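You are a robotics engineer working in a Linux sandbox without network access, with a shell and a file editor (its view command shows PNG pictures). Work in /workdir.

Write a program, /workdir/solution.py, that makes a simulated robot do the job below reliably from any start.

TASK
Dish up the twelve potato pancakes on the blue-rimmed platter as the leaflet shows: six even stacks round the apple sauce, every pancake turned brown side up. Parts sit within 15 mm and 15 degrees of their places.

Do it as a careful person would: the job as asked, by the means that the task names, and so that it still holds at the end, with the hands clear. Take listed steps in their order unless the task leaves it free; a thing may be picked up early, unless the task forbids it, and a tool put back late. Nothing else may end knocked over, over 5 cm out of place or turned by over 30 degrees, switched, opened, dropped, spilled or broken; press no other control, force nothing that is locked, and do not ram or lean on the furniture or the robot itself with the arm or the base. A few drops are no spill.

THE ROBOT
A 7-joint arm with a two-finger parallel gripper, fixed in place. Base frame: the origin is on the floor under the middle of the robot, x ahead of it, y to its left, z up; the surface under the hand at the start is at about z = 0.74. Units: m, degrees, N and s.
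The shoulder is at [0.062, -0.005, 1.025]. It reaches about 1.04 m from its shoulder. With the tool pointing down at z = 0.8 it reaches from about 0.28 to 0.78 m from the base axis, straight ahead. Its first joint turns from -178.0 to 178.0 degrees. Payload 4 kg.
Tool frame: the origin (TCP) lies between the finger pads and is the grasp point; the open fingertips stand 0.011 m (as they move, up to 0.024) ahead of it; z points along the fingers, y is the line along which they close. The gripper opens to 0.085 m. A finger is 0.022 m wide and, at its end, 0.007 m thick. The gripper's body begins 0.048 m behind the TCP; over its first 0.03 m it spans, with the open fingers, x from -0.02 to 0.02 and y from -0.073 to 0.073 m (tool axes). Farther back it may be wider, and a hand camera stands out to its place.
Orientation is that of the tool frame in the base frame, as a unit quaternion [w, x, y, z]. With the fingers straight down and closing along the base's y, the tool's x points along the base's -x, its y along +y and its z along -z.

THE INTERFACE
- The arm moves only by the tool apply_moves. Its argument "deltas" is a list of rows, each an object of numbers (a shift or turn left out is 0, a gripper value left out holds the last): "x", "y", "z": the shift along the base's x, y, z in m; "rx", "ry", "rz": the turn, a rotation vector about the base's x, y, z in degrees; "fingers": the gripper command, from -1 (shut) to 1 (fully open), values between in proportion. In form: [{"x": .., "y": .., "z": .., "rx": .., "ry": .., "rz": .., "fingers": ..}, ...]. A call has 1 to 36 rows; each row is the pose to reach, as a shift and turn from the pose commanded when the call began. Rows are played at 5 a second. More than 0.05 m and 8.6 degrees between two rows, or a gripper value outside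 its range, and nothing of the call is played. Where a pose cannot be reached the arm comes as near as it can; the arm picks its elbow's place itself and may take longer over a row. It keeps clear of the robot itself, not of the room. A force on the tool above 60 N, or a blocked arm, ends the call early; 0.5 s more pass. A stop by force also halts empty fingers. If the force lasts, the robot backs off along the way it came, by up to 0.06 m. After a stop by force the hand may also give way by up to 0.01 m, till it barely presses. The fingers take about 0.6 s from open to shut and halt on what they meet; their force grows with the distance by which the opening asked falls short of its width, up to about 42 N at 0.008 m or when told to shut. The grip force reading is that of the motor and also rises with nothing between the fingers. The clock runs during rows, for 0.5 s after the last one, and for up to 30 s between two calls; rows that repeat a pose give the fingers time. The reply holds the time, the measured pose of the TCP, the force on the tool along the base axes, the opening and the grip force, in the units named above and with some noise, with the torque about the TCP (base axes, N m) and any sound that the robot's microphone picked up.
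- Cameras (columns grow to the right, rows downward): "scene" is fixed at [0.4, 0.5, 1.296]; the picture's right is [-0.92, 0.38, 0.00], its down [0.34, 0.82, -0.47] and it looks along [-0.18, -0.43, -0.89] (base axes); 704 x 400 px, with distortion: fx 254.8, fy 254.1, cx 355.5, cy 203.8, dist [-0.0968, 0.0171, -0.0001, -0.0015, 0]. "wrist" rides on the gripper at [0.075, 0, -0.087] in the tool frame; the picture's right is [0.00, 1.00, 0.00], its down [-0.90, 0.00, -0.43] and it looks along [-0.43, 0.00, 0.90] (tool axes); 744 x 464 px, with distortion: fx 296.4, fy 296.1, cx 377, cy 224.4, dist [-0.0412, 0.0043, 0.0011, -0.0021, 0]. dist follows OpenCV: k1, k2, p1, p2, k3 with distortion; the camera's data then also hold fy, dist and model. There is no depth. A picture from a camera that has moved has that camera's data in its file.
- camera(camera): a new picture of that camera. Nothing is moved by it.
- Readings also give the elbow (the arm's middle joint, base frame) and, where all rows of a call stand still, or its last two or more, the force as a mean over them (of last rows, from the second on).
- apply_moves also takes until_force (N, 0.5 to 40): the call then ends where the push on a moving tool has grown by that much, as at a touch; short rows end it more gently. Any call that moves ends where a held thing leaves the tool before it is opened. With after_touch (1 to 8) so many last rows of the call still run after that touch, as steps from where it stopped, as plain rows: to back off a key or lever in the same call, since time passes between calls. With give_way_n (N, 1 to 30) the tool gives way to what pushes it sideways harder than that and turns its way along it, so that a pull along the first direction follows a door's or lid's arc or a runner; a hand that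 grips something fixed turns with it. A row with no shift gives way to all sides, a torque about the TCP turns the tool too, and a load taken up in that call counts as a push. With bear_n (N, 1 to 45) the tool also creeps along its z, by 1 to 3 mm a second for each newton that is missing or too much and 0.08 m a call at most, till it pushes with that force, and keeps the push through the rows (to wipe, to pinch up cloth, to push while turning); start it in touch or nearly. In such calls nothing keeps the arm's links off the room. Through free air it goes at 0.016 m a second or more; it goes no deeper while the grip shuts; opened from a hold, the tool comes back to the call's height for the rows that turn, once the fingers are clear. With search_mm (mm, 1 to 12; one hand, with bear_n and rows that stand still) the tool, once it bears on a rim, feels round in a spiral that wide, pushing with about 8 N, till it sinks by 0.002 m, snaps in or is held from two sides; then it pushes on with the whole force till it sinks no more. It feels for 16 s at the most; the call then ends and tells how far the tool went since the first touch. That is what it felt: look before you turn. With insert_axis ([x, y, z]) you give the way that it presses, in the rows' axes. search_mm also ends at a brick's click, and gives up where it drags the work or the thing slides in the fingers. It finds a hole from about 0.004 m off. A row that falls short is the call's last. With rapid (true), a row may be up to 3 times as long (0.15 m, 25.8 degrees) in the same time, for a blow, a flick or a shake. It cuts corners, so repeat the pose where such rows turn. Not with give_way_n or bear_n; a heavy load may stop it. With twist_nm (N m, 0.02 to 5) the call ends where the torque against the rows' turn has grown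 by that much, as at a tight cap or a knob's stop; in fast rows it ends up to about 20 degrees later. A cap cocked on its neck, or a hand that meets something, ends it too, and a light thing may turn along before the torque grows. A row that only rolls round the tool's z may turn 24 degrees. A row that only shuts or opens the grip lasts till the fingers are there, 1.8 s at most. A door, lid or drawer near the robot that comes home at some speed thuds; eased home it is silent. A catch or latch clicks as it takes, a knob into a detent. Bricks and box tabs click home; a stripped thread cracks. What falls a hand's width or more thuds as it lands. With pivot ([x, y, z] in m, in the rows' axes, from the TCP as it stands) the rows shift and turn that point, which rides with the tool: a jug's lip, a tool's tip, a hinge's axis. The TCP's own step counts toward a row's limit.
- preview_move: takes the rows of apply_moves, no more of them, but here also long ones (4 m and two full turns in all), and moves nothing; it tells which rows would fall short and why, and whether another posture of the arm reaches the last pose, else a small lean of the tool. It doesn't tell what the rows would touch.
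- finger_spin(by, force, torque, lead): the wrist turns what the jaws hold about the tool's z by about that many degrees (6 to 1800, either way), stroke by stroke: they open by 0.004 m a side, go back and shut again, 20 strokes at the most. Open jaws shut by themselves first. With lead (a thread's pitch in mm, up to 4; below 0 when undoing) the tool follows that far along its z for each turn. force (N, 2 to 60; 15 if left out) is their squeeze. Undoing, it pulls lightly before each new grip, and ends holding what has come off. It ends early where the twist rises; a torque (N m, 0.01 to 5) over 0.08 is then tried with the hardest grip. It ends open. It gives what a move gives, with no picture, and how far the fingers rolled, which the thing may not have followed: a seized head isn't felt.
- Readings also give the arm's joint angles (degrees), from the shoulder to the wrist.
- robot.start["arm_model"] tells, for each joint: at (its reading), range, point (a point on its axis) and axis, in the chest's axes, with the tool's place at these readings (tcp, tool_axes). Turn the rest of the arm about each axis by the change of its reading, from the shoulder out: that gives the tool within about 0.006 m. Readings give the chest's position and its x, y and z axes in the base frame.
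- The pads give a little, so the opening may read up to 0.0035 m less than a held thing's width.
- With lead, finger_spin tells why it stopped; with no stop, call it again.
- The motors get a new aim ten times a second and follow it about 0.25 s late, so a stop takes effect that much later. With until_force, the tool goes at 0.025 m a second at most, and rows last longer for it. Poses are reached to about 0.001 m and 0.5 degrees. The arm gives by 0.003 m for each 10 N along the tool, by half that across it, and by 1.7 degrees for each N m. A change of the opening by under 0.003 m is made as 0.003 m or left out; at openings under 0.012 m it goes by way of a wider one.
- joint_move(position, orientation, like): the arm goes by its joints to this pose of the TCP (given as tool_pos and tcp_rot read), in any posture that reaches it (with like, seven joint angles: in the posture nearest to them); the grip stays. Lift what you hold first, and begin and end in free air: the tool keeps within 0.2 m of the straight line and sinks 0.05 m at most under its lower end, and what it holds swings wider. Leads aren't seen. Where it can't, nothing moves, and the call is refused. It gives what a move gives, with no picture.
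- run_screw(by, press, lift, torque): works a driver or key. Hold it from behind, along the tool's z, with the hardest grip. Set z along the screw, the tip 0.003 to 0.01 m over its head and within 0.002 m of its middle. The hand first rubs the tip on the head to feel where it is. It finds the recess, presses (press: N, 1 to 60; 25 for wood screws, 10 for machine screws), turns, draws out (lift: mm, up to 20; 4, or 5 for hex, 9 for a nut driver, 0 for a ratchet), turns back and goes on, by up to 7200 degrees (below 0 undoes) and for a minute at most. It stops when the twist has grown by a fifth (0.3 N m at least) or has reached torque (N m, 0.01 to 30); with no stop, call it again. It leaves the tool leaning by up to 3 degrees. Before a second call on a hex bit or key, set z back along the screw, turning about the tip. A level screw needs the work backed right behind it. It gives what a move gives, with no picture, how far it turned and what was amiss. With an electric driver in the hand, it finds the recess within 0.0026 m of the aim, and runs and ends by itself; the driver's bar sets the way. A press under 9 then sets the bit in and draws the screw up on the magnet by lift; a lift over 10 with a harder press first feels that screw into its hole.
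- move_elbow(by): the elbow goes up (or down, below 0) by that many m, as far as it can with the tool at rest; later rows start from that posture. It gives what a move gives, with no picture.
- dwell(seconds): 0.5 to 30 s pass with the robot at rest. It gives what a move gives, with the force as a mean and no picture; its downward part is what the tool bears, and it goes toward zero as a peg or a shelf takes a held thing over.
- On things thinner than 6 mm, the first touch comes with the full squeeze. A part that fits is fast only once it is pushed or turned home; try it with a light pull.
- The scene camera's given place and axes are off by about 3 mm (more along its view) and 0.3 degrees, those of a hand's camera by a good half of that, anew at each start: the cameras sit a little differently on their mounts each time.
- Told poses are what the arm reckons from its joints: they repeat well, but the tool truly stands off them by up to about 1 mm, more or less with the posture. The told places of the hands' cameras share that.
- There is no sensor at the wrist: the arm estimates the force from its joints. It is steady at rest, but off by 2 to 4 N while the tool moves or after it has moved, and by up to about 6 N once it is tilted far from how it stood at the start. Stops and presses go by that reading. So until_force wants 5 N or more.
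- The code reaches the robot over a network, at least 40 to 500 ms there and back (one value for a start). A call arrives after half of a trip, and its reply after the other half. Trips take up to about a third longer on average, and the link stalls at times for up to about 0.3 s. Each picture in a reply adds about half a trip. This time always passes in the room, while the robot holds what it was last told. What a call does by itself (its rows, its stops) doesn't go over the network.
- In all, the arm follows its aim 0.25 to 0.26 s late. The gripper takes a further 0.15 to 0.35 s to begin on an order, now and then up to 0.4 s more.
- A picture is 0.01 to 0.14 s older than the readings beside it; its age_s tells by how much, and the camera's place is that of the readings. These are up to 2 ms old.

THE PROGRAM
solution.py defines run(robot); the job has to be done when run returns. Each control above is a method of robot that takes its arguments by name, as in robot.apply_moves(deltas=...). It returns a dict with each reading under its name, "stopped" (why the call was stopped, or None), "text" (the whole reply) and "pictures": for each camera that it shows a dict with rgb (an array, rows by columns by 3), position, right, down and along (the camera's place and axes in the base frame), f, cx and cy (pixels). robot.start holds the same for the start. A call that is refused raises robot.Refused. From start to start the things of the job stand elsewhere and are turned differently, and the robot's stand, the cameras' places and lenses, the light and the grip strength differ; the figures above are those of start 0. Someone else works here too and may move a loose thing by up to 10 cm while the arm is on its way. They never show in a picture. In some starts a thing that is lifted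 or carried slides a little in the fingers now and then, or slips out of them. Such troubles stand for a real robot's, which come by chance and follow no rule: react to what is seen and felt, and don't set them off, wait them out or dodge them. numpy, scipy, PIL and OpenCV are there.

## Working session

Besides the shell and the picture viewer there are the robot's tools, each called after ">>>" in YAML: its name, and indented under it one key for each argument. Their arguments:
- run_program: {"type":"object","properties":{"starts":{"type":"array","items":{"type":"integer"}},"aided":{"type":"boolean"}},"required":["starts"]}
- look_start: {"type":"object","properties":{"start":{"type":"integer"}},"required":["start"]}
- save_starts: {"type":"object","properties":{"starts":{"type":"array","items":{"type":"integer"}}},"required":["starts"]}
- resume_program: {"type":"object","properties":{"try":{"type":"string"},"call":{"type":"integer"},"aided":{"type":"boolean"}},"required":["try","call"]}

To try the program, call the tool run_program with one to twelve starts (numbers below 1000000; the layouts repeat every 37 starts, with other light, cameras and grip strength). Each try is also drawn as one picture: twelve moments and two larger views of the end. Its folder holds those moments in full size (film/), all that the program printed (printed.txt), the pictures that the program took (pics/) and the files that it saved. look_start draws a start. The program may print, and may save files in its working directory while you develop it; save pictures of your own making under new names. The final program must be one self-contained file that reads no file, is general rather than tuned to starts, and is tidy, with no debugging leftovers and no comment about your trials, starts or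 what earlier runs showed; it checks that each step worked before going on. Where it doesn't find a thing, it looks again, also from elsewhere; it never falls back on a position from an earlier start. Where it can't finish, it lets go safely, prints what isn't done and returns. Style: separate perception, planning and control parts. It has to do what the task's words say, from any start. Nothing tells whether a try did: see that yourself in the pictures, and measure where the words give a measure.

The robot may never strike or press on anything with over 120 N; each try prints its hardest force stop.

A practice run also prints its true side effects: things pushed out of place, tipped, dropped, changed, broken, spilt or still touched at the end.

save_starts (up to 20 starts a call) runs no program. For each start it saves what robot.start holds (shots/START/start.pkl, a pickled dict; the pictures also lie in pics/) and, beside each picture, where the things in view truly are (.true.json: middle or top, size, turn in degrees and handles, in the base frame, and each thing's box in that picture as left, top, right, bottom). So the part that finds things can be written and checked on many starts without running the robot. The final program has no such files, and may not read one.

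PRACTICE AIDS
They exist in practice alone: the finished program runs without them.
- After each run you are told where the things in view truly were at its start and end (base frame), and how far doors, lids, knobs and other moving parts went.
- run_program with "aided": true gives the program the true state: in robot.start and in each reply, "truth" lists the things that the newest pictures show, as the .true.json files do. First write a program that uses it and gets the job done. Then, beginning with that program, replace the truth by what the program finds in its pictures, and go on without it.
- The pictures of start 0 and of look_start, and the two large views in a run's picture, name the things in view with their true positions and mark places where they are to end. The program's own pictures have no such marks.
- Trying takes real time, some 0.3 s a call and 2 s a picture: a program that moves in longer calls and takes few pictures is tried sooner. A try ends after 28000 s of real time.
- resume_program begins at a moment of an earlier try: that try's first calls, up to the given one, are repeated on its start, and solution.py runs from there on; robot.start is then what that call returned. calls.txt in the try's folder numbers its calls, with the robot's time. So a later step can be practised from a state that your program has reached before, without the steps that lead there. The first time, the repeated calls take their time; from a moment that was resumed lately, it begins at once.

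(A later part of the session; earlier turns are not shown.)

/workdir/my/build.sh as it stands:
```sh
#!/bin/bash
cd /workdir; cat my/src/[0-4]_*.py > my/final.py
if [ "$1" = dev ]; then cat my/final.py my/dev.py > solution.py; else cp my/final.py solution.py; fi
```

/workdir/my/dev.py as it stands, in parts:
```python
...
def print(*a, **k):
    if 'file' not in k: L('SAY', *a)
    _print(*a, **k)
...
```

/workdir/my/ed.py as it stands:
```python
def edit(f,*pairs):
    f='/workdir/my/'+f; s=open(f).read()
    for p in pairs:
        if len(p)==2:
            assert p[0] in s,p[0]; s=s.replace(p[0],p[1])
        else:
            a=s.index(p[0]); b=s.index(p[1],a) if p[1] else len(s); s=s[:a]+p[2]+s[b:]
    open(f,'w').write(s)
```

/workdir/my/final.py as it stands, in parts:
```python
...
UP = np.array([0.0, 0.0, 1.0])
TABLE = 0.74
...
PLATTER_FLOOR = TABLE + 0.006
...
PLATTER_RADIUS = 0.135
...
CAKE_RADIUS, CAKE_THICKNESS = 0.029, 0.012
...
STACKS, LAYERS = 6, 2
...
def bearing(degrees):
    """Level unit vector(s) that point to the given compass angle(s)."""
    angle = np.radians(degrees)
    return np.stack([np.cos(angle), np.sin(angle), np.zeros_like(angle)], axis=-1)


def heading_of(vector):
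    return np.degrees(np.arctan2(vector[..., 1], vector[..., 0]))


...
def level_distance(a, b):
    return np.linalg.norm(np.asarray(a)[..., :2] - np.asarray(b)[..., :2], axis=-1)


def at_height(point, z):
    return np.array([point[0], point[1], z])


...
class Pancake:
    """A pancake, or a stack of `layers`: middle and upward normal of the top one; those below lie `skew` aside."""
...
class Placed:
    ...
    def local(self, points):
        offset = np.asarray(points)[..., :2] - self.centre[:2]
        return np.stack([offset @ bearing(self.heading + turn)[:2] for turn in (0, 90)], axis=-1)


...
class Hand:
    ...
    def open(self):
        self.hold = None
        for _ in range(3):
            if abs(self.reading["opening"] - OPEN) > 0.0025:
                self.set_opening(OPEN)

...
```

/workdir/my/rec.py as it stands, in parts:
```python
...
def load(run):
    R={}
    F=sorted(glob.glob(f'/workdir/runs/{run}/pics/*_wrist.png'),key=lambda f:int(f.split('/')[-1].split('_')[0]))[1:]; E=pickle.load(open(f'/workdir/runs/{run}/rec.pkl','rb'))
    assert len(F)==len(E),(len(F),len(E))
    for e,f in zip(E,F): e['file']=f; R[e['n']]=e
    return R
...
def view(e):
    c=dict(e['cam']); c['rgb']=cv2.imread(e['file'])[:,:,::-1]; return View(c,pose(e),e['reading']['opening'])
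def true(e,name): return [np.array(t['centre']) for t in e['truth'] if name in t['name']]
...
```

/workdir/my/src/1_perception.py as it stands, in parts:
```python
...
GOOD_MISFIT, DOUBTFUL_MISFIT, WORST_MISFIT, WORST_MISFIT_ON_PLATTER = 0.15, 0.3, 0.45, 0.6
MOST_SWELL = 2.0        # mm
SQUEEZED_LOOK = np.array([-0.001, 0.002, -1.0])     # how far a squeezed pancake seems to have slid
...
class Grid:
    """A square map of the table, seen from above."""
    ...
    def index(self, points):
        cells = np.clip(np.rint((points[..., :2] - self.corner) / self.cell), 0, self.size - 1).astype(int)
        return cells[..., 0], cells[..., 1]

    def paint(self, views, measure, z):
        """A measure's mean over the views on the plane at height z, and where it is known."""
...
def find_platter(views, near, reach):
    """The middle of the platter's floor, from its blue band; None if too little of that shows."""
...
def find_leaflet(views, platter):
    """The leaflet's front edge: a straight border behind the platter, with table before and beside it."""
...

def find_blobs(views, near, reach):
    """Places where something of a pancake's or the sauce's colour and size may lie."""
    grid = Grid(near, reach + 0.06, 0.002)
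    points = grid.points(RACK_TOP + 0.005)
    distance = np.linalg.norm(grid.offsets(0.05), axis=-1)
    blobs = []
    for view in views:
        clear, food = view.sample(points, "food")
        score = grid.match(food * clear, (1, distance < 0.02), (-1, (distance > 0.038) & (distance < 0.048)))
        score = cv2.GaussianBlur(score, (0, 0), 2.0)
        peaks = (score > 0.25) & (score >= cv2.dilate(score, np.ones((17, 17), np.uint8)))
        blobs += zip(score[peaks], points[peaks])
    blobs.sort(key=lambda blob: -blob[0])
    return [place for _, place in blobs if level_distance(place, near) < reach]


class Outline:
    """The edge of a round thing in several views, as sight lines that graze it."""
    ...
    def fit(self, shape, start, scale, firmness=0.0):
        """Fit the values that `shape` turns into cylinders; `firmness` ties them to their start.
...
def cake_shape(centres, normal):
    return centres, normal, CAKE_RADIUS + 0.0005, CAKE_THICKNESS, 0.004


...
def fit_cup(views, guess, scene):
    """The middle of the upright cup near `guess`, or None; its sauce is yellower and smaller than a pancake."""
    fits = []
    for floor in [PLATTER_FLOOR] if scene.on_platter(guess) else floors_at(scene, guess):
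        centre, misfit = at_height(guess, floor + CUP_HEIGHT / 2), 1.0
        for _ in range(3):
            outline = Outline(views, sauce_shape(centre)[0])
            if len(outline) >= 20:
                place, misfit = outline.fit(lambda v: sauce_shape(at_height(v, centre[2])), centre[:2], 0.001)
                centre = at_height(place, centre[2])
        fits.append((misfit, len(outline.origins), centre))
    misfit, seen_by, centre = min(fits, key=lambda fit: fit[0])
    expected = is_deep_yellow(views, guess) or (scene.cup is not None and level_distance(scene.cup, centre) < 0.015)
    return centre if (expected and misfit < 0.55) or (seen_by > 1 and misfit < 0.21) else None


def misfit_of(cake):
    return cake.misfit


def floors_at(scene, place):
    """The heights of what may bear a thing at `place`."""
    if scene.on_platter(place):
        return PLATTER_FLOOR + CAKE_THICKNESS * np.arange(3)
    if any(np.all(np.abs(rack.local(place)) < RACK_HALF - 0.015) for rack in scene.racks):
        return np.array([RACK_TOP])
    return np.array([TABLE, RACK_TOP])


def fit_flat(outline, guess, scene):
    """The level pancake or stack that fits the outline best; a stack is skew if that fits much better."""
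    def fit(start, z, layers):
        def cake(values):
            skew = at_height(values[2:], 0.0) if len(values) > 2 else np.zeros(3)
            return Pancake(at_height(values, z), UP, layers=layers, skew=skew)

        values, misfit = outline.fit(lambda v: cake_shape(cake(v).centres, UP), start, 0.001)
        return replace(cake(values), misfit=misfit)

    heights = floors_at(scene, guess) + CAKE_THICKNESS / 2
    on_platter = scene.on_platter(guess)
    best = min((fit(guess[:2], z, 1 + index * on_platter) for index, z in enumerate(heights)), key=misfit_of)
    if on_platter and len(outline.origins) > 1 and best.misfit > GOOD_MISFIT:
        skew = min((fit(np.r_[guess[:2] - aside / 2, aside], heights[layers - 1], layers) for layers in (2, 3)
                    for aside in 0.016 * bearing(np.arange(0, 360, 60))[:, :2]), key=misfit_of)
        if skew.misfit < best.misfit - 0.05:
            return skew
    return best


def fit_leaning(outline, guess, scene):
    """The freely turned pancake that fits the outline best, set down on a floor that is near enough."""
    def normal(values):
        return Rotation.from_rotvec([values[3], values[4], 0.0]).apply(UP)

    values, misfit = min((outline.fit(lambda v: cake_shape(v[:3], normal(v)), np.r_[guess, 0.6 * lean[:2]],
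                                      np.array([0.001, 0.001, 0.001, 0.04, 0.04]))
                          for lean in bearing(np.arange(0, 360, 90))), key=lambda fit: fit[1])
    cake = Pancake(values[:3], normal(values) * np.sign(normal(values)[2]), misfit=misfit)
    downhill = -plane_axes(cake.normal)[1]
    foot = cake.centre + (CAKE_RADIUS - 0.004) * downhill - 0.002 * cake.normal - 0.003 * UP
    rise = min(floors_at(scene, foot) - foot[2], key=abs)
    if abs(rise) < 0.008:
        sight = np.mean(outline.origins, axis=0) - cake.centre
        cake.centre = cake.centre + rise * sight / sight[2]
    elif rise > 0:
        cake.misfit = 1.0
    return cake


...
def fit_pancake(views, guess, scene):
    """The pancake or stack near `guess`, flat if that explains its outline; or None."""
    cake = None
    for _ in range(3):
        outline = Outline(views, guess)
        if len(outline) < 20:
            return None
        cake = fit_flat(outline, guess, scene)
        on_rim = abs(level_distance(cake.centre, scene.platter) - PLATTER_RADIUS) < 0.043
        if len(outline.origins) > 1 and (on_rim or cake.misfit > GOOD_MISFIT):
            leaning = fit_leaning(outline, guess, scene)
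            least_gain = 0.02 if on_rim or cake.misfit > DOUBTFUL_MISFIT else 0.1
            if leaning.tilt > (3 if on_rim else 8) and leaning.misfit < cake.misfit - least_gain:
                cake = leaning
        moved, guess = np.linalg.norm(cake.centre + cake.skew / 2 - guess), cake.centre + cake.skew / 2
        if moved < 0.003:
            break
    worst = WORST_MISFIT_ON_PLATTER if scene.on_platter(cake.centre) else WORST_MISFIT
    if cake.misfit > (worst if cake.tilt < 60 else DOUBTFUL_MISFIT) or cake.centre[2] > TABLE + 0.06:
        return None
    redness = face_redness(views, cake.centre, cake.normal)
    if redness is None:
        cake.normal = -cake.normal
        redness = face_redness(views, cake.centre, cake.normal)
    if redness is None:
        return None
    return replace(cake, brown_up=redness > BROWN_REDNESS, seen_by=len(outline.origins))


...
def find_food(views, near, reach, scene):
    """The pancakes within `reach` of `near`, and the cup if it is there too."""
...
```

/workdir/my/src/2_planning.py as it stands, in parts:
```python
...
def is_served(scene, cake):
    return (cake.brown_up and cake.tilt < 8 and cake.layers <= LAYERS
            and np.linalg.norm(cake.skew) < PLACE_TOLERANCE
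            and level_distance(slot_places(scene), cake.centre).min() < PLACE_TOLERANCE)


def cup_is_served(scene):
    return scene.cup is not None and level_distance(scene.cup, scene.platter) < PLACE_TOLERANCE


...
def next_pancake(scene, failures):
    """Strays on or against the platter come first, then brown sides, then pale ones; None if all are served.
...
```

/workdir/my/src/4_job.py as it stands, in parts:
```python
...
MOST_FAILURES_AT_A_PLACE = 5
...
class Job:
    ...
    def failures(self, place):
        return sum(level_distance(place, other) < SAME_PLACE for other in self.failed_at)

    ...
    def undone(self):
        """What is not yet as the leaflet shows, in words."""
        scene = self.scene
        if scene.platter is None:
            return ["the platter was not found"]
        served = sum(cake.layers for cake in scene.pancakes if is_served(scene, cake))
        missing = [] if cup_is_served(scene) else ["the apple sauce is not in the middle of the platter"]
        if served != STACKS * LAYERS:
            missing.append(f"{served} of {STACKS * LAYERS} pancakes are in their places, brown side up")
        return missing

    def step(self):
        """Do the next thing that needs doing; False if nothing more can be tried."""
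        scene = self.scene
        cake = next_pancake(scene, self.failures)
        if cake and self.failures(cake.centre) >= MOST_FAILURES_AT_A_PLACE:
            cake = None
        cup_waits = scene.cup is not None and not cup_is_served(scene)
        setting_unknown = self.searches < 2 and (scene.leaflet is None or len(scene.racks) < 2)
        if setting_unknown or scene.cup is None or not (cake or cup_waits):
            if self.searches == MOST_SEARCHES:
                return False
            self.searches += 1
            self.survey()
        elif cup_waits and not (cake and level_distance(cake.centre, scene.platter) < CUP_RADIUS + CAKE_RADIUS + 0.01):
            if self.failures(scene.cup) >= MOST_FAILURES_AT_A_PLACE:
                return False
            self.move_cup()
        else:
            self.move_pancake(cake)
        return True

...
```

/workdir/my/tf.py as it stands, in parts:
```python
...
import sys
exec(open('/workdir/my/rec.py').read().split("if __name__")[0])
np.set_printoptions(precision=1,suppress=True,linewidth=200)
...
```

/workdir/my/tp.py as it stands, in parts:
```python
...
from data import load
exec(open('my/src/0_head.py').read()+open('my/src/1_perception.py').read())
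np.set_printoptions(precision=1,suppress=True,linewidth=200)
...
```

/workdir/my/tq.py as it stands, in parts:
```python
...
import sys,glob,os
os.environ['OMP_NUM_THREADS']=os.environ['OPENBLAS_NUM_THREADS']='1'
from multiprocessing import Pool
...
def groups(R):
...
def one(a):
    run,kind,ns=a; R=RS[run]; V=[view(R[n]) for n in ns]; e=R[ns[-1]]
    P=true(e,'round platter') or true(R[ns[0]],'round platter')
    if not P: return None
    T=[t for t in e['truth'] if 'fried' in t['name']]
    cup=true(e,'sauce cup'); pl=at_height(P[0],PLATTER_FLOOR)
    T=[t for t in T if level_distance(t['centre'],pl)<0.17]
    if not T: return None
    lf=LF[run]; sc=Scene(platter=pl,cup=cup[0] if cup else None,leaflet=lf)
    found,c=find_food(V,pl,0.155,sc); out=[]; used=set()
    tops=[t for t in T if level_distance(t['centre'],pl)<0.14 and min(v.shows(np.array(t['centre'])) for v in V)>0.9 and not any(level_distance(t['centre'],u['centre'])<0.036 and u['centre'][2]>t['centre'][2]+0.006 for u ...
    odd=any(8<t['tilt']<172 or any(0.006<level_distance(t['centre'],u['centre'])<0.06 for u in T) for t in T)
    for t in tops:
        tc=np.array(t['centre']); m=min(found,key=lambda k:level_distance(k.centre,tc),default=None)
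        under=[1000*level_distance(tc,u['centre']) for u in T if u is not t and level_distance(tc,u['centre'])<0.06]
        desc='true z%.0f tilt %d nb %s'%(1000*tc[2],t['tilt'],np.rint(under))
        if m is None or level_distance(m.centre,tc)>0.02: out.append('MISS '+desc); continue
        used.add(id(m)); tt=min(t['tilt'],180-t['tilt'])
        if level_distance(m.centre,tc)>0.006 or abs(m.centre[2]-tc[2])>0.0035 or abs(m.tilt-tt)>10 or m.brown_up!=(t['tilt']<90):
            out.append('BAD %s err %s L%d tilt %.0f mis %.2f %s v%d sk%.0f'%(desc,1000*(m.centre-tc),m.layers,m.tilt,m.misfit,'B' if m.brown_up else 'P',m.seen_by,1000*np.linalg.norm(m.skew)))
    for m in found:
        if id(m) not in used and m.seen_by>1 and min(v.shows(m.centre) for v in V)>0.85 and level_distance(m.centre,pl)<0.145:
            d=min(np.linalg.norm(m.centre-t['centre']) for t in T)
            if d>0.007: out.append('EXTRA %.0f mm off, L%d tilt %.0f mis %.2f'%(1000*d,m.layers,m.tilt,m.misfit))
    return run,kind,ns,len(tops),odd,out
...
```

View /workdir/my/m.png

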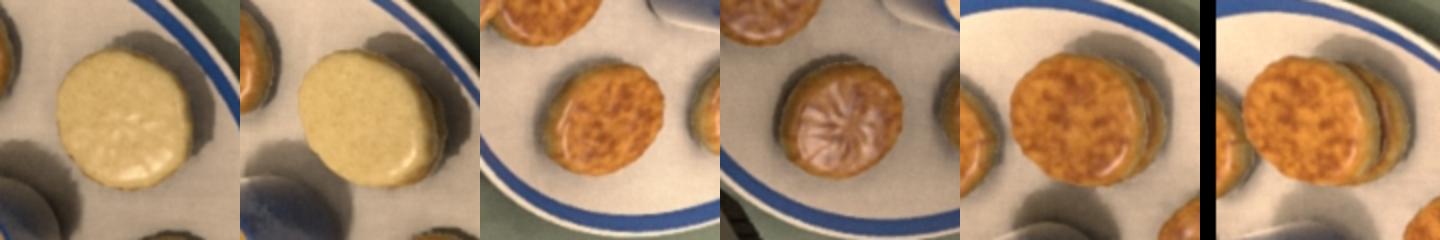

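```bash
cd /workdir && cat my/rec.py | head -30; cat > my/tm.py <<'E'
"""margin between true and false layer count"""
import sys,glob,os
src=open('/workdir/my/tq.py').read()
exec(src.split("def one(a)")[0])
def one(a):
    run,kind,ns=a; R=RS[run]; e=R[ns[-1]]
    if kind!='platter': return []
    P=true(e,'round platter')
    if not P: return []
    V=[view(R[n]) for n in ns]; pl=at_height(P[0],PLATTER_FLOOR); out=[]
    T=[t for t in e['truth'] if 'fried' in t['name'] and level_distance(t['centre'],pl)<0.17]
    if any(4<t['tilt']<176 or any(0.006<level_distance(t['centre'],u['centre'])<0.06 for u in T) for t in T): return []
    for t in T:
        c=np.array(t['centre'])
        if any(level_distance(c,u['centre'])<0.02 and u['centre'][2]>c[2]+0.006 for u in T) or level_distance(c,pl)>0.09: continue
        L=1+int(round((c[2]-0.752)/0.012)); o=Outline(V,c)
        m=[o.fit(lambda v:cake_shape(Pancake(at_height(v,0.74+0.012*k),UP,layers=k).centres,UP),c[:2],0.001)[1] for k in (1,2,3)]
        out.append((run,ns[-1],L,*m,len(o.origins)))
    return out
RS={};J=[]
for p in sys.argv[1:]:
    for d in sorted(glob.glob('/workdir/runs/'+p)):
        run=d.split('/')[-1]; RS[run]=load(run); J+=[(run,k,ns) for k,ns in groups(RS[run])]
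with Pool(os.cpu_count()) as p: res=[x for r in p.map(one,J) for x in r]
np.set_printoptions(precision=3,suppress=True,linewidth=200)
for L in (1,2):
    A=np.array([r[3:6] for r in res if r[2]==L]); 
    for k in range(3):
        if k!=L-1: print('true',L,'vs',k+1,len(A),np.percentile(A[:,k]-A[:,L-1],[0,0.5,1,5,25,50]))
bad=sorted(res,key=lambda r:min(r[3+k]-r[2+r[2]] for k in range(3) if k!=r[2]-1))[:12]
for r in bad: print(r[:3],np.array(r[3:]))
E
timeout 550 python3 my/tm.py '011*' '012*' '014*' '016*' '017*'
```

```text
import sys,pickle,glob,cv2
exec(open('/workdir/my/final.py').read())
np.set_printoptions(precision=1,suppress=True,linewidth=200)
def load(run):
    R={}
    F=sorted(glob.glob(f'/workdir/runs/{run}/pics/*_wrist.png'),key=lambda f:int(f.split('/')[-1].split('_')[0]))[1:]; E=pickle.load(open(f'/workdir/runs/{run}/rec.pkl','rb'))
    assert len(F)==len(E),(len(F),len(E))
    for e,f in zip(E,F): e['file']=f; R[e['n']]=e
    return R
def pose(e): return Pose(np.array(e['reading']['tool_pos']),Rotation.from_quat(np.roll(e['reading']['tcp_rot'],-1)).as_matrix())
def view(e):
    c=dict(e['cam']); c['rgb']=cv2.imread(e['file'])[:,:,::-1]; return View(c,pose(e),e['reading']['opening'])
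def true(e,name): return [np.array(t['centre']) for t in e['truth'] if name in t['name']]
def show(run,ns,cols=3,sc=0.6,out='/workdir/my/m.png'):
    R=load(run); ims=[]
    for n in ns:
        im=cv2.resize(cv2.imread(R[n]['file']),None,fx=sc,fy=sc,interpolation=cv2.INTER_AREA); cv2.putText(im,str(n),(5,18),0,0.6,(0,255,255),2); ims.append(im)
    while len(ims)%cols: ims.append(ims[0]*0)
    cv2.imwrite(out,np.vstack([np.hstack(ims[i:i+cols]) for i in range(0,len(ims),cols)]))
if __name__=='__main__': show(sys.argv[1],list(map(int,sys.argv[2:])))
true 1 vs 2 1130 [-0.013  0.016  0.042  0.078  0.128  0.165]
true 1 vs 3 1130 [0.161 0.186 0.2   0.26  0.302 0.33 ]
true 2 vs 1 570 [-0.011  0.005  0.027  0.079  0.12   0.141]
true 2 vs 3 570 [0.003 0.028 0.04  0.076 0.122 0.155]
('017_start30', 224, 1) [0.123 0.111 0.284 2.   ]
('016_start9', 728, 2) [0.19  0.202 0.394 2.   ]
('016_start9', 804, 2) [0.195 0.206 0.408 2.   ]
('017_start30', 246, 1) [0.119 0.112 0.283 2.   ]
('016_start9', 677, 2) [0.199 0.203 0.372 2.   ]
('012_start9', 610, 2) [0.288 0.152 0.155 2.   ]
('012_start9', 649, 2) [0.291 0.156 0.161 2.   ]
('016_start9', 772, 2) [0.207 0.201 0.417 2.   ]
('017_start30', 166, 1) [0.116 0.123 0.286 2.   ]
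('017_start30', 496, 2) [0.251 0.132 0.139 2.   ]
('012_start16', 376, 2) [0.167 0.158 0.337 2.   ]
('017_start30', 288, 1) [0.106 0.115 0.282 2.   ]
```

```bash
cd /workdir && python3 - <<'E'
import sys; sys.path.insert(0,'my')
from ed import edit
edit('src/1_perception.py',
("def fit_flat(outline, guess, scene):","def fit_leaning(",
'''def fit_flat(outline, guess, scene):
    """The level pancake or stack that fits the outline best; a stack is skew if that fits much better.

    Where two numbers of layers fit about equally well, the one that was laid there wins.
    """
    def fit(start, z, layers):
        def cake(values):
            skew = at_height(values[2:], 0.0) if len(values) > 2 else np.zeros(3)
            return Pancake(at_height(values, z), UP, layers=layers, skew=skew)

        values, misfit = outline.fit(lambda v: cake_shape(cake(v).centres, UP), start, 0.001)
        return replace(cake(values), misfit=misfit)

    def doubt(cake):
        believed = [old.layers for old in scene.pancakes if level_distance(old.centre, cake.centre) < 0.012]
        return cake.misfit + CLEAR_GAIN * (cake.layers not in (believed or [1]))

    heights = floors_at(scene, guess) + CAKE_THICKNESS / 2
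    on_platter = scene.on_platter(guess)
    best = min((fit(guess[:2], z, 1 + index * on_platter) for index, z in enumerate(heights)), key=doubt)
    if on_platter and len(outline.origins) > 1 and best.misfit > GOOD_MISFIT:
        skew = min((fit(np.r_[guess[:2] - aside / 2, aside], heights[layers - 1], layers) for layers in (2, 3)
                    for aside in 0.016 * bearing(np.arange(0, 360, 60))[:, :2]), key=doubt)
        if doubt(skew) < doubt(best) - CLEAR_GAIN:
            return skew
    return best


'''),
("        on_rim = abs(","        moved, guess",
'''        on_rim = ON_RIM_FROM < level_distance(cake.centre, scene.platter) < PLATTER_RADIUS
        if len(outline.origins) > 1 and (on_rim or cake.misfit > GOOD_MISFIT):
            leaning = fit_leaning(outline, guess, scene)
            least_gain = -0.03 if on_rim else 0.02 if cake.misfit > DOUBTFUL_MISFIT else 2 * CLEAR_GAIN
            if (on_rim or leaning.tilt > 8) and leaning.misfit < cake.misfit - least_gain:
                cake = leaning
'''),
("""def misfit_of(cake):
    return cake.misfit


""",""),
("MOST_SWELL = 2.0 ","CLEAR_GAIN = 0.05       # in misfit\nON_RIM_FROM = 0.092     # a pancake this far from the platter's middle is tilted by the rim\nMOST_SWELL = 2.0 "),
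)
edit('src/2_planning.py',
("def cup_is_served(scene):",'''def served_count(scene):
    return sum(cake.layers for cake in scene.pancakes if is_served(scene, cake))


def cup_is_served(scene):'''))
edit('src/4_job.py',
("""        served = sum(cake.layers for cake in scene.pancakes if is_served(scene, cake))
""","""        served = served_count(scene)
"""),
("""brown side up")
        return missing""","""brown side up")
        elif next_pancake(scene, self.failures):
            missing.append("the stacks look complete, but a pancake seems to be left over")
        return missing"""),
("""        if cake and self.failures(cake.centre) >= MOST_FAILURES_AT_A_PLACE:
            cake = None
""","""        if cake and (self.failures(cake.centre) >= MOST_FAILURES_AT_A_PLACE or served_count(scene) == STACKS * LAYERS):
            cake = None
"""))
s=open('my/tq.py').read()
s=s.replace("    found,c=find_food(V,pl,0.155,sc)","""    if os.environ.get('PRIOR'):
        sc.pancakes=[Pancake(np.array(t['centre']),UP,layers=2) for t in T if abs(t['centre'][2]-0.764)<0.002 and any(u is not t and level_distance(t['centre'],u['centre'])<0.007 for u in T)]
    found,c=find_food(V,pl,0.155,sc)""")
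open('my/tq.py','w').write(s)
E
my/build.sh; PRIOR=1 timeout 560 python3 my/tq.py '011*' '012*' '016*' '017*' | cut -c1-170
```

```text
16_start25 1 x 149 p BAD true z761 tilt 0 nb [] err [ 2.4 -4.5 -4.4] L1 tilt 13 mis 0.07 B v2 sk0
16_start27 2 x 286 p BAD true z758 tilt 14 nb [] err [ 3.7 -1. 3.5] L1 tilt 25 mis 0.05 B v2 sk0
17_start29 3 x 162 c BAD true z756 tilt 8 nb [] err [2.8 1.1 9.1] L1 tilt 5 mis 0.12 B v2 sk0
17_start29 1 x 191 c BAD true z755 tilt 7 nb [] err [ 3.1 2.1 10.1] L1 tilt 5 mis 0.13 B v2 sk0
17_start29 3 x 270 p BAD true z755 tilt 6 nb [] err [-1.5 0.8 10. ] L1 tilt 5 mis 0.09 B v2 sk0
17_start33 2 x 598 c BAD true z761 tilt 17 nb [58. 46.] err [-2.4 -2. -6.7] L1 tilt 22 mis 0.33 B v2 sk0
17_start34 1 x 377 p BAD true z762 tilt 6 nb [41.] err [2.2 0.1 5.5] L1 tilt 10 mis 0.26 B v2 sk0
17_start34 2 x 416 c BAD true z762 tilt 6 nb [46.] err [1.8 2.1 5.1] L1 tilt 10 mis 0.28 B v2 sk0
807 pairs 71 odd 1605 cakes 15 faults
```

```bash
cd /workdir && python3 - <<'E'
import sys; sys.path.insert(0,'my')
from ed import edit
edit('src/1_perception.py',
("""    rise = min(floors_at(scene, foot) - foot[2], key=abs)
    if abs(rise) < 0.008:
""","""    tops = [other.centre[2] + CAKE_THICKNESS / 2 for other in scene.pancakes
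            if SAME_STACK < level_distance(other.centre, cake.centre) < 2 * CAKE_RADIUS - 0.005]
    rise = min(np.r_[floors_at(scene, foot), tops] - foot[2], key=abs)
    if -CAKE_THICKNESS < rise < 0.008:
"""),
("level_distance(old.centre, cake.centre) < 0.012]","level_distance(old.centre, cake.centre) < SAME_STACK]"),
("MOST_SWELL = 2.0 ","SAME_STACK = 0.012\nMOST_SWELL = 2.0 "),
("        return PLATTER_FLOOR + CAKE_THICKNESS * np.arange(3)\n","        return np.array([PLATTER_FLOOR])\n"),
("    for floor in [PLATTER_FLOOR] if scene.on_platter(guess) else floors_at(scene, guess):","    for floor in floors_at(scene, guess):"),
("    def fit(start, z, layers):","        values, misfit = outline.fit(lambda v: cake_shape(cake(v)",
'''    def fit(start, floor, layers):
        def cake(values):
            skew = at_height(values[2:], 0.0) if len(values) > 2 else np.zeros(3)
            return Pancake(at_height(values, floor + (layers - 0.5) * CAKE_THICKNESS), UP, layers=layers, skew=skew)

'''),
("    heights = floors_at(scene, guess) + CAKE","        if doubt(skew)",
'''    on_platter = scene.on_platter(guess)
    best = min((fit(guess[:2], floor, layers) for floor in floors_at(scene, guess)
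                for layers in ((1, 2, 3) if on_platter else (1,))), key=doubt)
    if on_platter and len(outline.origins) > 1 and best.misfit > GOOD_MISFIT:
        skew = min((fit(np.r_[guess[:2] - aside / 2, aside], PLATTER_FLOOR, layers) for layers in (2, 3)
                    for aside in 0.016 * bearing(np.arange(0, 360, 60))[:, :2]), key=doubt)
'''),
)
s=open('my/tq.py').read()
s=s.replace("    found,c=find_food(V,pl,0.155,sc)","""        sc.pancakes+=[Pancake(np.array(t['centre']),UP) for t in T if abs(t['centre'][2]-0.752)<0.002 and abs(level_distance(t['centre'],pl)-0.081)<0.006 and not any(level_distance(t['centre'],u.centre)<0.01 for u in sc.pancakes)]
    found,c=find_food(V,pl,0.155,sc)""")
open('my/tq.py','w').write(s)
E
my/build.sh; PRIOR=1 timeout 560 python3 my/tq.py '011*' '014*' '016*' '017*' | cut -c1-170
```

```text
14_start9 1 x 141 c BAD true z759 tilt 17 nb [42.] err [3.2 4.7 5. ] L2 tilt 0 mis 0.30 B v2 sk3
14_start9 1 x 840 c BAD true z752 tilt 0 nb [49.] err [1.7 1.5 3.9] L1 tilt 11 mis 0.29 B v2 sk0
14_start9 3 x 1088 p BAD true z759 tilt 16 nb [48. 57. 58.] err [-1.1 2.4 -3.8] L1 tilt 10 mis 0.30 B v2 sk0
16_start25 1 x 149 p BAD true z761 tilt 0 nb [] err [ 2.4 -4.5 -4.4] L1 tilt 13 mis 0.07 B v2 sk0
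16_start27 2 x 286 p BAD true z758 tilt 14 nb [] err [ 3.7 -1. 3.5] L1 tilt 25 mis 0.05 B v2 sk0
17_start29 2 x 103 c BAD true z756 tilt 8 nb [] err [-0.7 -0.2 -4. ] L1 tilt 2 mis 0.11 B v2 sk0
17_start33 2 x 598 c BAD true z761 tilt 17 nb [58. 46.] err [-2.4 -2. -6.7] L1 tilt 22 mis 0.33 B v2 sk0
17_start34 1 x 377 p BAD true z762 tilt 6 nb [41.] err [2.2 0.1 5.5] L1 tilt 10 mis 0.26 B v2 sk0
17_start34 2 x 416 c BAD true z762 tilt 6 nb [46.] err [1.8 2.1 5.1] L1 tilt 10 mis 0.28 B v2 sk0
733 pairs 145 odd 1515 cakes 15 faults
```

```bash
cd /workdir && awk 'length>120{print FILENAME": "FNR": "length}' my/src/*.py; python3 -m pyflakes my/final.py 2>&1 | head; python3 - <<'E'
import ast,re
s=open('my/final.py').read(); t=ast.parse(s)
names=set()
for n in ast.walk(t):
    if isinstance(n,(ast.FunctionDef,ast.ClassDef)): names.add(n.name)
for n in t.body:
    if isinstance(n,ast.Assign):
        names|={x.id for tg in n.targets for x in ast.walk(tg) if isinstance(x,ast.Name)}
    if isinstance(n,(ast.Import,ast.ImportFrom)): names|={a.asname or a.name for a in n.names}
print([n for n in names if len(re.findall(r'\b'+n+r'\b',s))<2])
E
sed -n '/    def peak/,/^def find_leaflet/p' my/src/1_perception.py; sed -n 1,16p my/src/1_perception.py; sed -n '/^def floors_at/,/^def is_behind/p' my/src/1_perception.py
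```

```text
my/src/2_planning.py: 132: 121
python3.13: No module named pyflakes
['__len__']
    def peak(self, score):
        index = np.unravel_index(np.argmax(score), score.shape)
        return self.xy[index], float(score[index])


def find_platter(views, near, reach):
    """The middle of the platter's floor, from its blue band; None if too little of that shows."""
    grid = Grid(near, reach + PLATTER_RADIUS, 0.002)
    blue, _ = grid.paint(views, "blue", BLUE_BAND_Z)
    off_band = np.abs(np.linalg.norm(grid.offsets(0.15), axis=-1) - BLUE_BAND_RADIUS)
    centre, score = grid.peak(grid.match(blue, (1, off_band < 0.005), (-1, (off_band > 0.012) & (off_band < 0.02))))
    if score < 0.2:
        return None
    band = grid.xy[(blue > 0.4) & (np.abs(level_distance(grid.xy, centre) - BLUE_BAND_RADIUS) < 0.01)]
    if np.linalg.norm(unit(band - centre).mean(axis=0)) > 0.85:
        return None
    fit = least_squares(lambda c: 1000 * (level_distance(band, c) - BLUE_BAND_RADIUS), centre, x_scale=0.001)
    return at_height(fit.x, PLATTER_FLOOR)


def best_placement(grid, image, zones_of, reach, headings, allowed):
    """Where and how turned a pattern of zones fits `image` best, and how well."""
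    offsets = grid.offsets(reach)

    def best_at(heading):
        local = Placed(np.zeros(2), heading).local(offsets)
        centre, score = grid.peak(np.where(allowed, grid.match(image, *zones_of(local)), -np.inf))
        return score, Placed(at_height(centre, TABLE), heading)

    _, coarse = max(map(best_at, headings), key=lambda result: result[0])
    return max(map(best_at, coarse.heading + np.arange(-2.0, 2.1, 1.0)), key=lambda result: result[0])


def find_rack(views, near, reach, avoid=()):
    """A rack within `reach` of `near`: a wire frame with wires inside it and none outside."""
    grid = Grid(near, reach + 0.19, 0.003)
    wire, known = grid.paint(views, "wire", RACK_TOP - 0.002)

    def zones(local):
        outside = np.max(np.abs(local) - RACK_HALF, axis=-1)
        return ((0.5, np.abs(outside + 0.002) < 0.003), (0.5, outside < -0.005),
                (-1, (outside > 0.004) & (outside < 0.016)))

    allowed = known & (level_distance(grid.xy, near) < reach)
    for other in avoid:
        allowed &= level_distance(grid.xy, other) > 0.18
    if not allowed.any():
        return None
    score, rack = best_placement(grid, wire, zones, 0.19, np.arange(0, 180, 4.0), allowed)
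    return rack if score > 0.12 else None


def find_leaflet(views, platter):

# ============================================================================
# Perception
# ============================================================================

FOOD_WARMTH = 0.26      # colour measures, all relative to the green of the table
BLUE_WARMTH = -0.35
BROWN_REDNESS = 0.29
SAUCE_YELLOWNESS = 0.32
GOOD_MISFIT, DOUBTFUL_MISFIT, WORST_MISFIT, WORST_MISFIT_ON_PLATTER = 0.15, 0.3, 0.45, 0.6
CLEAR_GAIN = 0.05       # in misfit
ON_RIM_FROM = 0.092     # a pancake this far from the platter's middle is tilted by the rim
SAME_STACK = 0.012
MOST_SWELL = 2.0        # mm
SQUEEZED_LOOK = np.array([-0.001, 0.002, -1.0])     # how far a squeezed pancake seems to have slid

def floors_at(scene, place):
    """The heights of what may bear a thing at `place`."""
    if scene.on_platter(place):
        return np.array([PLATTER_FLOOR])
    if any(np.all(np.abs(rack.local(place)) < RACK_HALF - 0.015) for rack in scene.racks):
        return np.array([RACK_TOP])
    return np.array([TABLE, RACK_TOP])


def fit_flat(outline, guess, scene):
    """The level pancake or stack that fits the outline best; a stack is skew if that fits much better.

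    Where two numbers of layers fit about equally well, the one that was laid there wins.
    """
    def fit(start, floor, layers):
        def cake(values):
            skew = at_height(values[2:], 0.0) if len(values) > 2 else np.zeros(3)
            return Pancake(at_height(values, floor + (layers - 0.5) * CAKE_THICKNESS), UP, layers=layers, skew=skew)

        values, misfit = outline.fit(lambda v: cake_shape(cake(v).centres, UP), start, 0.001)
        return replace(cake(values), misfit=misfit)

    def doubt(cake):
        believed = [old.layers for old in scene.pancakes if level_distance(old.centre, cake.centre) < SAME_STACK]
        return cake.misfit + CLEAR_GAIN * (cake.layers not in (believed or [1]))

    on_platter = scene.on_platter(guess)
    best = min((fit(guess[:2], floor, layers) for floor in floors_at(scene, guess)
                for layers in ((1, 2, 3) if on_platter else (1,))), key=doubt)
    if on_platter and len(outline.origins) > 1 and best.misfit > GOOD_MISFIT:
        skew = min((fit(np.r_[guess[:2] - aside / 2, aside], PLATTER_FLOOR, layers) for layers in (2, 3)
                    for aside in 0.016 * bearing(np.arange(0, 360, 60))[:, :2]), key=doubt)
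        if doubt(skew) < doubt(best) - CLEAR_GAIN:
            return skew
    return best


def fit_leaning(outline, guess, scene):
    """The freely turned pancake that fits the outline best, set down on a floor that is near enough."""
    def normal(values):
        return Rotation.from_rotvec([values[3], values[4], 0.0]).apply(UP)

    values, misfit = min((outline.fit(lambda v: cake_shape(v[:3], normal(v)), np.r_[guess, 0.6 * lean[:2]],
                                      np.array([0.001, 0.001, 0.001, 0.04, 0.04]))
                          for lean in bearing(np.arange(0, 360, 90))), key=lambda fit: fit[1])
    cake = Pancake(values[:3], normal(values) * np.sign(normal(values)[2]), misfit=misfit)
    downhill = -plane_axes(cake.normal)[1]
    foot = cake.centre + (CAKE_RADIUS - 0.004) * downhill - 0.002 * cake.normal - 0.003 * UP
    tops = [other.centre[2] + CAKE_THICKNESS / 2 for other in scene.pancakes
            if SAME_STACK < level_distance(other.centre, cake.centre) < 2 * CAKE_RADIUS - 0.005]
    rise = min(np.r_[floors_at(scene, foot), tops] - foot[2], key=abs)
    if -CAKE_THICKNESS < rise < 0.008:
        sight = np.mean(outline.origins, axis=0) - cake.centre
        cake.centre = cake.centre + rise * sight / sight[2]
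    elif rise > 0:
        cake.misfit = 1.0
    return cake


def face_redness(views, centre, normal):
    """How red the face is that `normal` points out of, in the views that show it; else None."""
    face = disc_points(centre + normal * CAKE_THICKNESS / 2, normal, 0.005, 0.011, 0.017)
    values = [redness[clear] for view in views if angle_between(unit(view.origin - centre), normal) < 80
              for clear, redness in [view.sample(face, "redness")]]
    values = np.concatenate(values) if values else []
    return np.percentile(values, 65) if len(values) > 30 else None


def fit_pancake(views, guess, scene):
    """The pancake or stack near `guess`, flat if that explains its outline; or None."""
    cake = None
    for _ in range(3):
        outline = Outline(views, guess)
        if len(outline) < 20:
            return None
        cake = fit_flat(outline, guess, scene)
        on_rim = ON_RIM_FROM < level_distance(cake.centre, scene.platter) < PLATTER_RADIUS
        if len(outline.origins) > 1 and (on_rim or cake.misfit > GOOD_MISFIT):
            leaning = fit_leaning(outline, guess, scene)
            least_gain = -0.03 if on_rim else 0.02 if cake.misfit > DOUBTFUL_MISFIT else 2 * CLEAR_GAIN
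            if (on_rim or leaning.tilt > 8) and leaning.misfit < cake.misfit - least_gain:
                cake = leaning
        moved, guess = np.linalg.norm(cake.centre + cake.skew / 2 - guess), cake.centre + cake.skew / 2
        if moved < 0.003:
            break
    worst = WORST_MISFIT_ON_PLATTER if scene.on_platter(cake.centre) else WORST_MISFIT
    if cake.misfit > (worst if cake.tilt < 60 else DOUBTFUL_MISFIT) or cake.centre[2] > TABLE + 0.06:
        return None
    redness = face_redness(views, cake.centre, cake.normal)
    if redness is None:
        cake.normal = -cake.normal
        redness = face_redness(views, cake.centre, cake.normal)
    if redness is None:
        return None
    return replace(cake, brown_up=redness > BROWN_REDNESS, seen_by=len(outline.origins))


def is_behind_leaflet(scene, place):
```

```bash
cd /workdir && ls shots | tr '\n' ' '; python3 - <<'E'
import json,glob,os
for k in sorted(map(int,os.listdir('shots'))):
    T={}
    for f in glob.glob(f'shots/{k}/pics/*.true.json')+glob.glob(f'shots/{k}/*.true.json'):
        j=json.load(open(f)); j=j if isinstance(j,list) else j.get('things',j)
        for t in j:
            if 'fried' not in t['name']: T[(t['name'],tuple(round(x,2) for x in t.get('centre',t.get('top'))))]=t
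    if k==0: print(list(T.values())[0]); print(sorted({n for n,_ in T}))
    g=lambda s:[t.get('turn',t.get('yaw')) for (n,_),t in T.items() if s in n]
    print(k,'pl',g('round platter'),'leaf',g('leaflet'),'racks',g('rack'),'cup',g('sauce cup'))
E
```

```text
0 1 10 11 12 13 14 15 16 17 18 19 2 20 21 22 23 24 25 26 27 28 29 3 30 31 32 33 34 35 36 4 5 6 7 8 9 {'name': 'round platter', 'centre': [0.501, 0.201, 0.748], 'size': [0.27, 0.27, 0.016], 'yaw': -47.0, 'tilt': 0, 'foot_top_z': [0.74, 0.755], 'box': [210, 173, 325, 280]}
['apple sauce cup', 'draining rack', 'round platter']
0 pl [-47.0] leaf [] racks [-46.0] cup [-38.0]
1 pl [-46.0] leaf [] racks [-28.0] cup [-45.0]
2 pl [54.0] leaf [] racks [-46.0] cup [-43.0]
3 pl [-47.0] leaf [] racks [-53.0] cup [-45.0]
4 pl [-48.0] leaf [] racks [-63.0] cup [-45.0]
5 pl [-95.0] leaf [] racks [-87.0, -90.0] cup [-87.0]
6 pl [46.0] leaf [] racks [-43.0] cup [-40.0]
7 pl [-57.0] leaf [] racks [-45.0] cup [-45.0]
8 pl [-45.0] leaf [] racks [-45.0] cup [-49.0]
9 pl [-44.0] leaf [] racks [-58.0] cup [-45.0]
10 pl [-42.0] leaf [] racks [-23.0] cup [-59.0]
11 pl [-51.0] leaf [] racks [-44.0] cup [-42.0]
12 pl [-49.0] leaf [] racks [-50.0] cup [-38.0]
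13 pl [-136.0] leaf [] racks [-53.0] cup [-36.0]
14 pl [-47.0] leaf [] racks [-45.0, -33.0] cup [-42.0]
15 pl [-52.0] leaf [] racks [-52.0] cup [-45.0]
16 pl [-50.0] leaf [] racks [-51.0] cup [-27.0]
17 pl [49.0] leaf [] racks [-61.0] cup [-45.0]
18 pl [-45.0] leaf [] racks [-50.0] cup [-45.0]
19 pl [-93.0] leaf [] racks [-91.0] cup [-90.0]
20 pl [-49.0] leaf [] racks [-47.0] cup [-41.0]
21 pl [-44.0] leaf [] racks [-52.0] cup [-40.0]
22 pl [-89.0] leaf [] racks [-103.0] cup [-88.0]
23 pl [-47.0] leaf [] racks [-42.0] cup [-48.0]
24 pl [86.0] leaf [-96.0] racks [-98.0] cup [-84.0]
25 pl [-55.0] leaf [] racks [-35.0, -45.0] cup [-48.0]
26 pl [58.0] leaf [] racks [-48.0] cup [-44.0]
27 pl [-44.0] leaf [] racks [-49.0, -50.0] cup [-45.0]
28 pl [-50.0] leaf [] racks [-42.0] cup [-45.0]
29 pl [-44.0] leaf [] racks [-44.0] cup [-43.0]
30 pl [-46.0] leaf [] racks [-46.0] cup [-48.0]
31 pl [53.0] leaf [] racks [-45.0] cup [-52.0]
32 pl [-40.0] leaf [] racks [-49.0] cup [-50.0]
33 pl [-57.0] leaf [] racks [-63.0, -45.0] cup [-45.0]
34 pl [46.0] leaf [] racks [-43.0] cup [-35.0]
35 pl [-134.0] leaf [] racks [-63.0] cup [-48.0]
36 pl [-49.0] leaf [] racks [-44.0] cup [-45.0]
```

```bash
cd /workdir && python3 - <<'E'
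import sys; sys.path.insert(0,'my')
from ed import edit
edit('src/1_perception.py',
("def find_blobs(views",'''def find_table_edge(views, platter):
    """The table's edge on the robot's side of the platter, heading straight across the table; or None."""
    grid = Grid(platter, 0.75, 0.005)
    green, known = grid.paint(views, "green", TABLE)

    def zones(local):
        behind, along = local[..., 0], np.abs(local[..., 1]) < 0.25
        return (0.5, along & (behind > 0) & (behind < 0.015)), (-0.5, along & (behind < 0) & (behind > -0.03))

    outward = heading_of(platter)
    allowed = ((grid.xy - platter[:2]) @ bearing(outward)[:2] < -0.1) & (level_distance(grid.xy, platter) < 0.4)
    score, edge = best_placement(grid, known * (2 * green - 1), zones, 0.26,
                                 outward + np.arange(-60, 61, 4.0), allowed)
    return edge if score > 0.4 else None


def find_blobs(views'''))
E
my/build.sh; cat > my/te.py <<'E'
import sys,glob,os
os.environ['OMP_NUM_THREADS']=os.environ['OPENBLAS_NUM_THREADS']='1'
from multiprocessing import Pool
exec(open('/workdir/my/rec.py').read().split("if __name__")[0])
cv2.setNumThreads(1)
_bp=best_placement; S=[]
def best_placement(*a): r=_bp(*a); S.append(r[0]); return r
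def one(run):
    R=load(run); V=[view(R[k]) for k in list(R)[:5]]; pl=find_platter(V,[0.45,0.25],0.4)
    lf=find_leaflet(V,pl); e=find_table_edge(V,pl)
    g=Grid(pl,0.6,0.004); im=g.paint(V,'green',TABLE); im=np.dstack([im[1]*(60+im[0]*190)]*3).astype(np.uint8)
    if e:
        for s in np.arange(-.25,.25,.02): i,j=g.index(e.centre+s*bearing(e.heading+90)); cv2.circle(im,(int(j),int(i)),1,(0,0,255),-1)
    return '%s leaf %s edge %s score %.2f dist %s'%(run,lf and round(lf.heading),e and round(e.heading),S[-1],e and 1000*e.local(pl)),im
runs=[d.split('/')[-1] for p in sys.argv[1:] for d in sorted(glob.glob('/workdir/runs/'+p))]
with Pool(os.cpu_count()) as p: res=p.map(one,runs)
for r,_ in res: print(r)
ims=[i for _,i in res][:10]; cv2.imwrite('/workdir/my/m.png',np.vstack([np.hstack(ims[:5]),np.hstack(ims[5:10])]))
E
python3 my/te.py '011*' '012*' '014*' '016*' '017*'
```

```text
011_start1 leaf 48 edge 45 score 0.97 dist [230.2 243.6]
011_start2 leaf 38 edge 46 score 0.96 dist [175.7 199.4]
011_start22 leaf -3 edge -1 score 0.93 dist [223.9 102.5]
011_start3 leaf 53 edge 45 score 0.90 dist [215.7 -67. ]
011_start32 leaf 51 edge 45 score 0.90 dist [ 212.7 -161.9]
011_start4 leaf 60 edge 45 score 0.94 dist [222.7 258.1]
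012_start10 leaf 41 edge 46 score 0.95 dist [246.5 227.1]
012_start11 leaf 48 edge 45 score 0.93 dist [201.5 -46.1]
012_start13 leaf 42 edge 45 score 0.95 dist [187.1 -54.1]
012_start16 leaf 49 edge 45 score 0.94 dist [236.6 138.4]
012_start6 leaf 32 edge 45 score 0.95 dist [192.  246.6]
012_start7 leaf 56 edge 44 score 0.96 dist [ 215.5 -230.3]
012_start8 leaf 33 edge 45 score 0.95 dist [240.6 -19.5]
012_start9 leaf 39 edge 45 score 0.93 dist [220.1 211.2]
014_start17 leaf 58 edge 45 score 0.94 dist [ 194.6 -116.5]
014_start18 leaf 61 edge 45 score 0.97 dist [220.5 246.4]
014_start20 leaf 64 edge 46 score 0.97 dist [240.  240.9]
014_start9 leaf 39 edge 45 score 0.93 dist [220.1 211.2]
016_start25 leaf 30 edge 45 score 0.94 dist [159.2 243.9]
016_start27 leaf 52 edge 46 score 0.94 dist [225.1 241.8]
016_start28 leaf 34 edge 45 score 0.96 dist [ 227.4 -232.2]
016_start9 leaf 40 edge 45 score 0.94 dist [220.  197.1]
017_start27 leaf 52 edge 46 score 0.94 dist [225.1 241.8]
017_start29 leaf 39 edge 46 score 0.95 dist [236.2 230.5]
017_start30 leaf 38 edge 46 score 0.94 dist [209.3  50. ]
017_start33 leaf 40 edge 45 score 0.96 dist [195.4 221.9]
017_start34 leaf 51 edge 45 score 0.94 dist [ 187.4 -258.1]
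```

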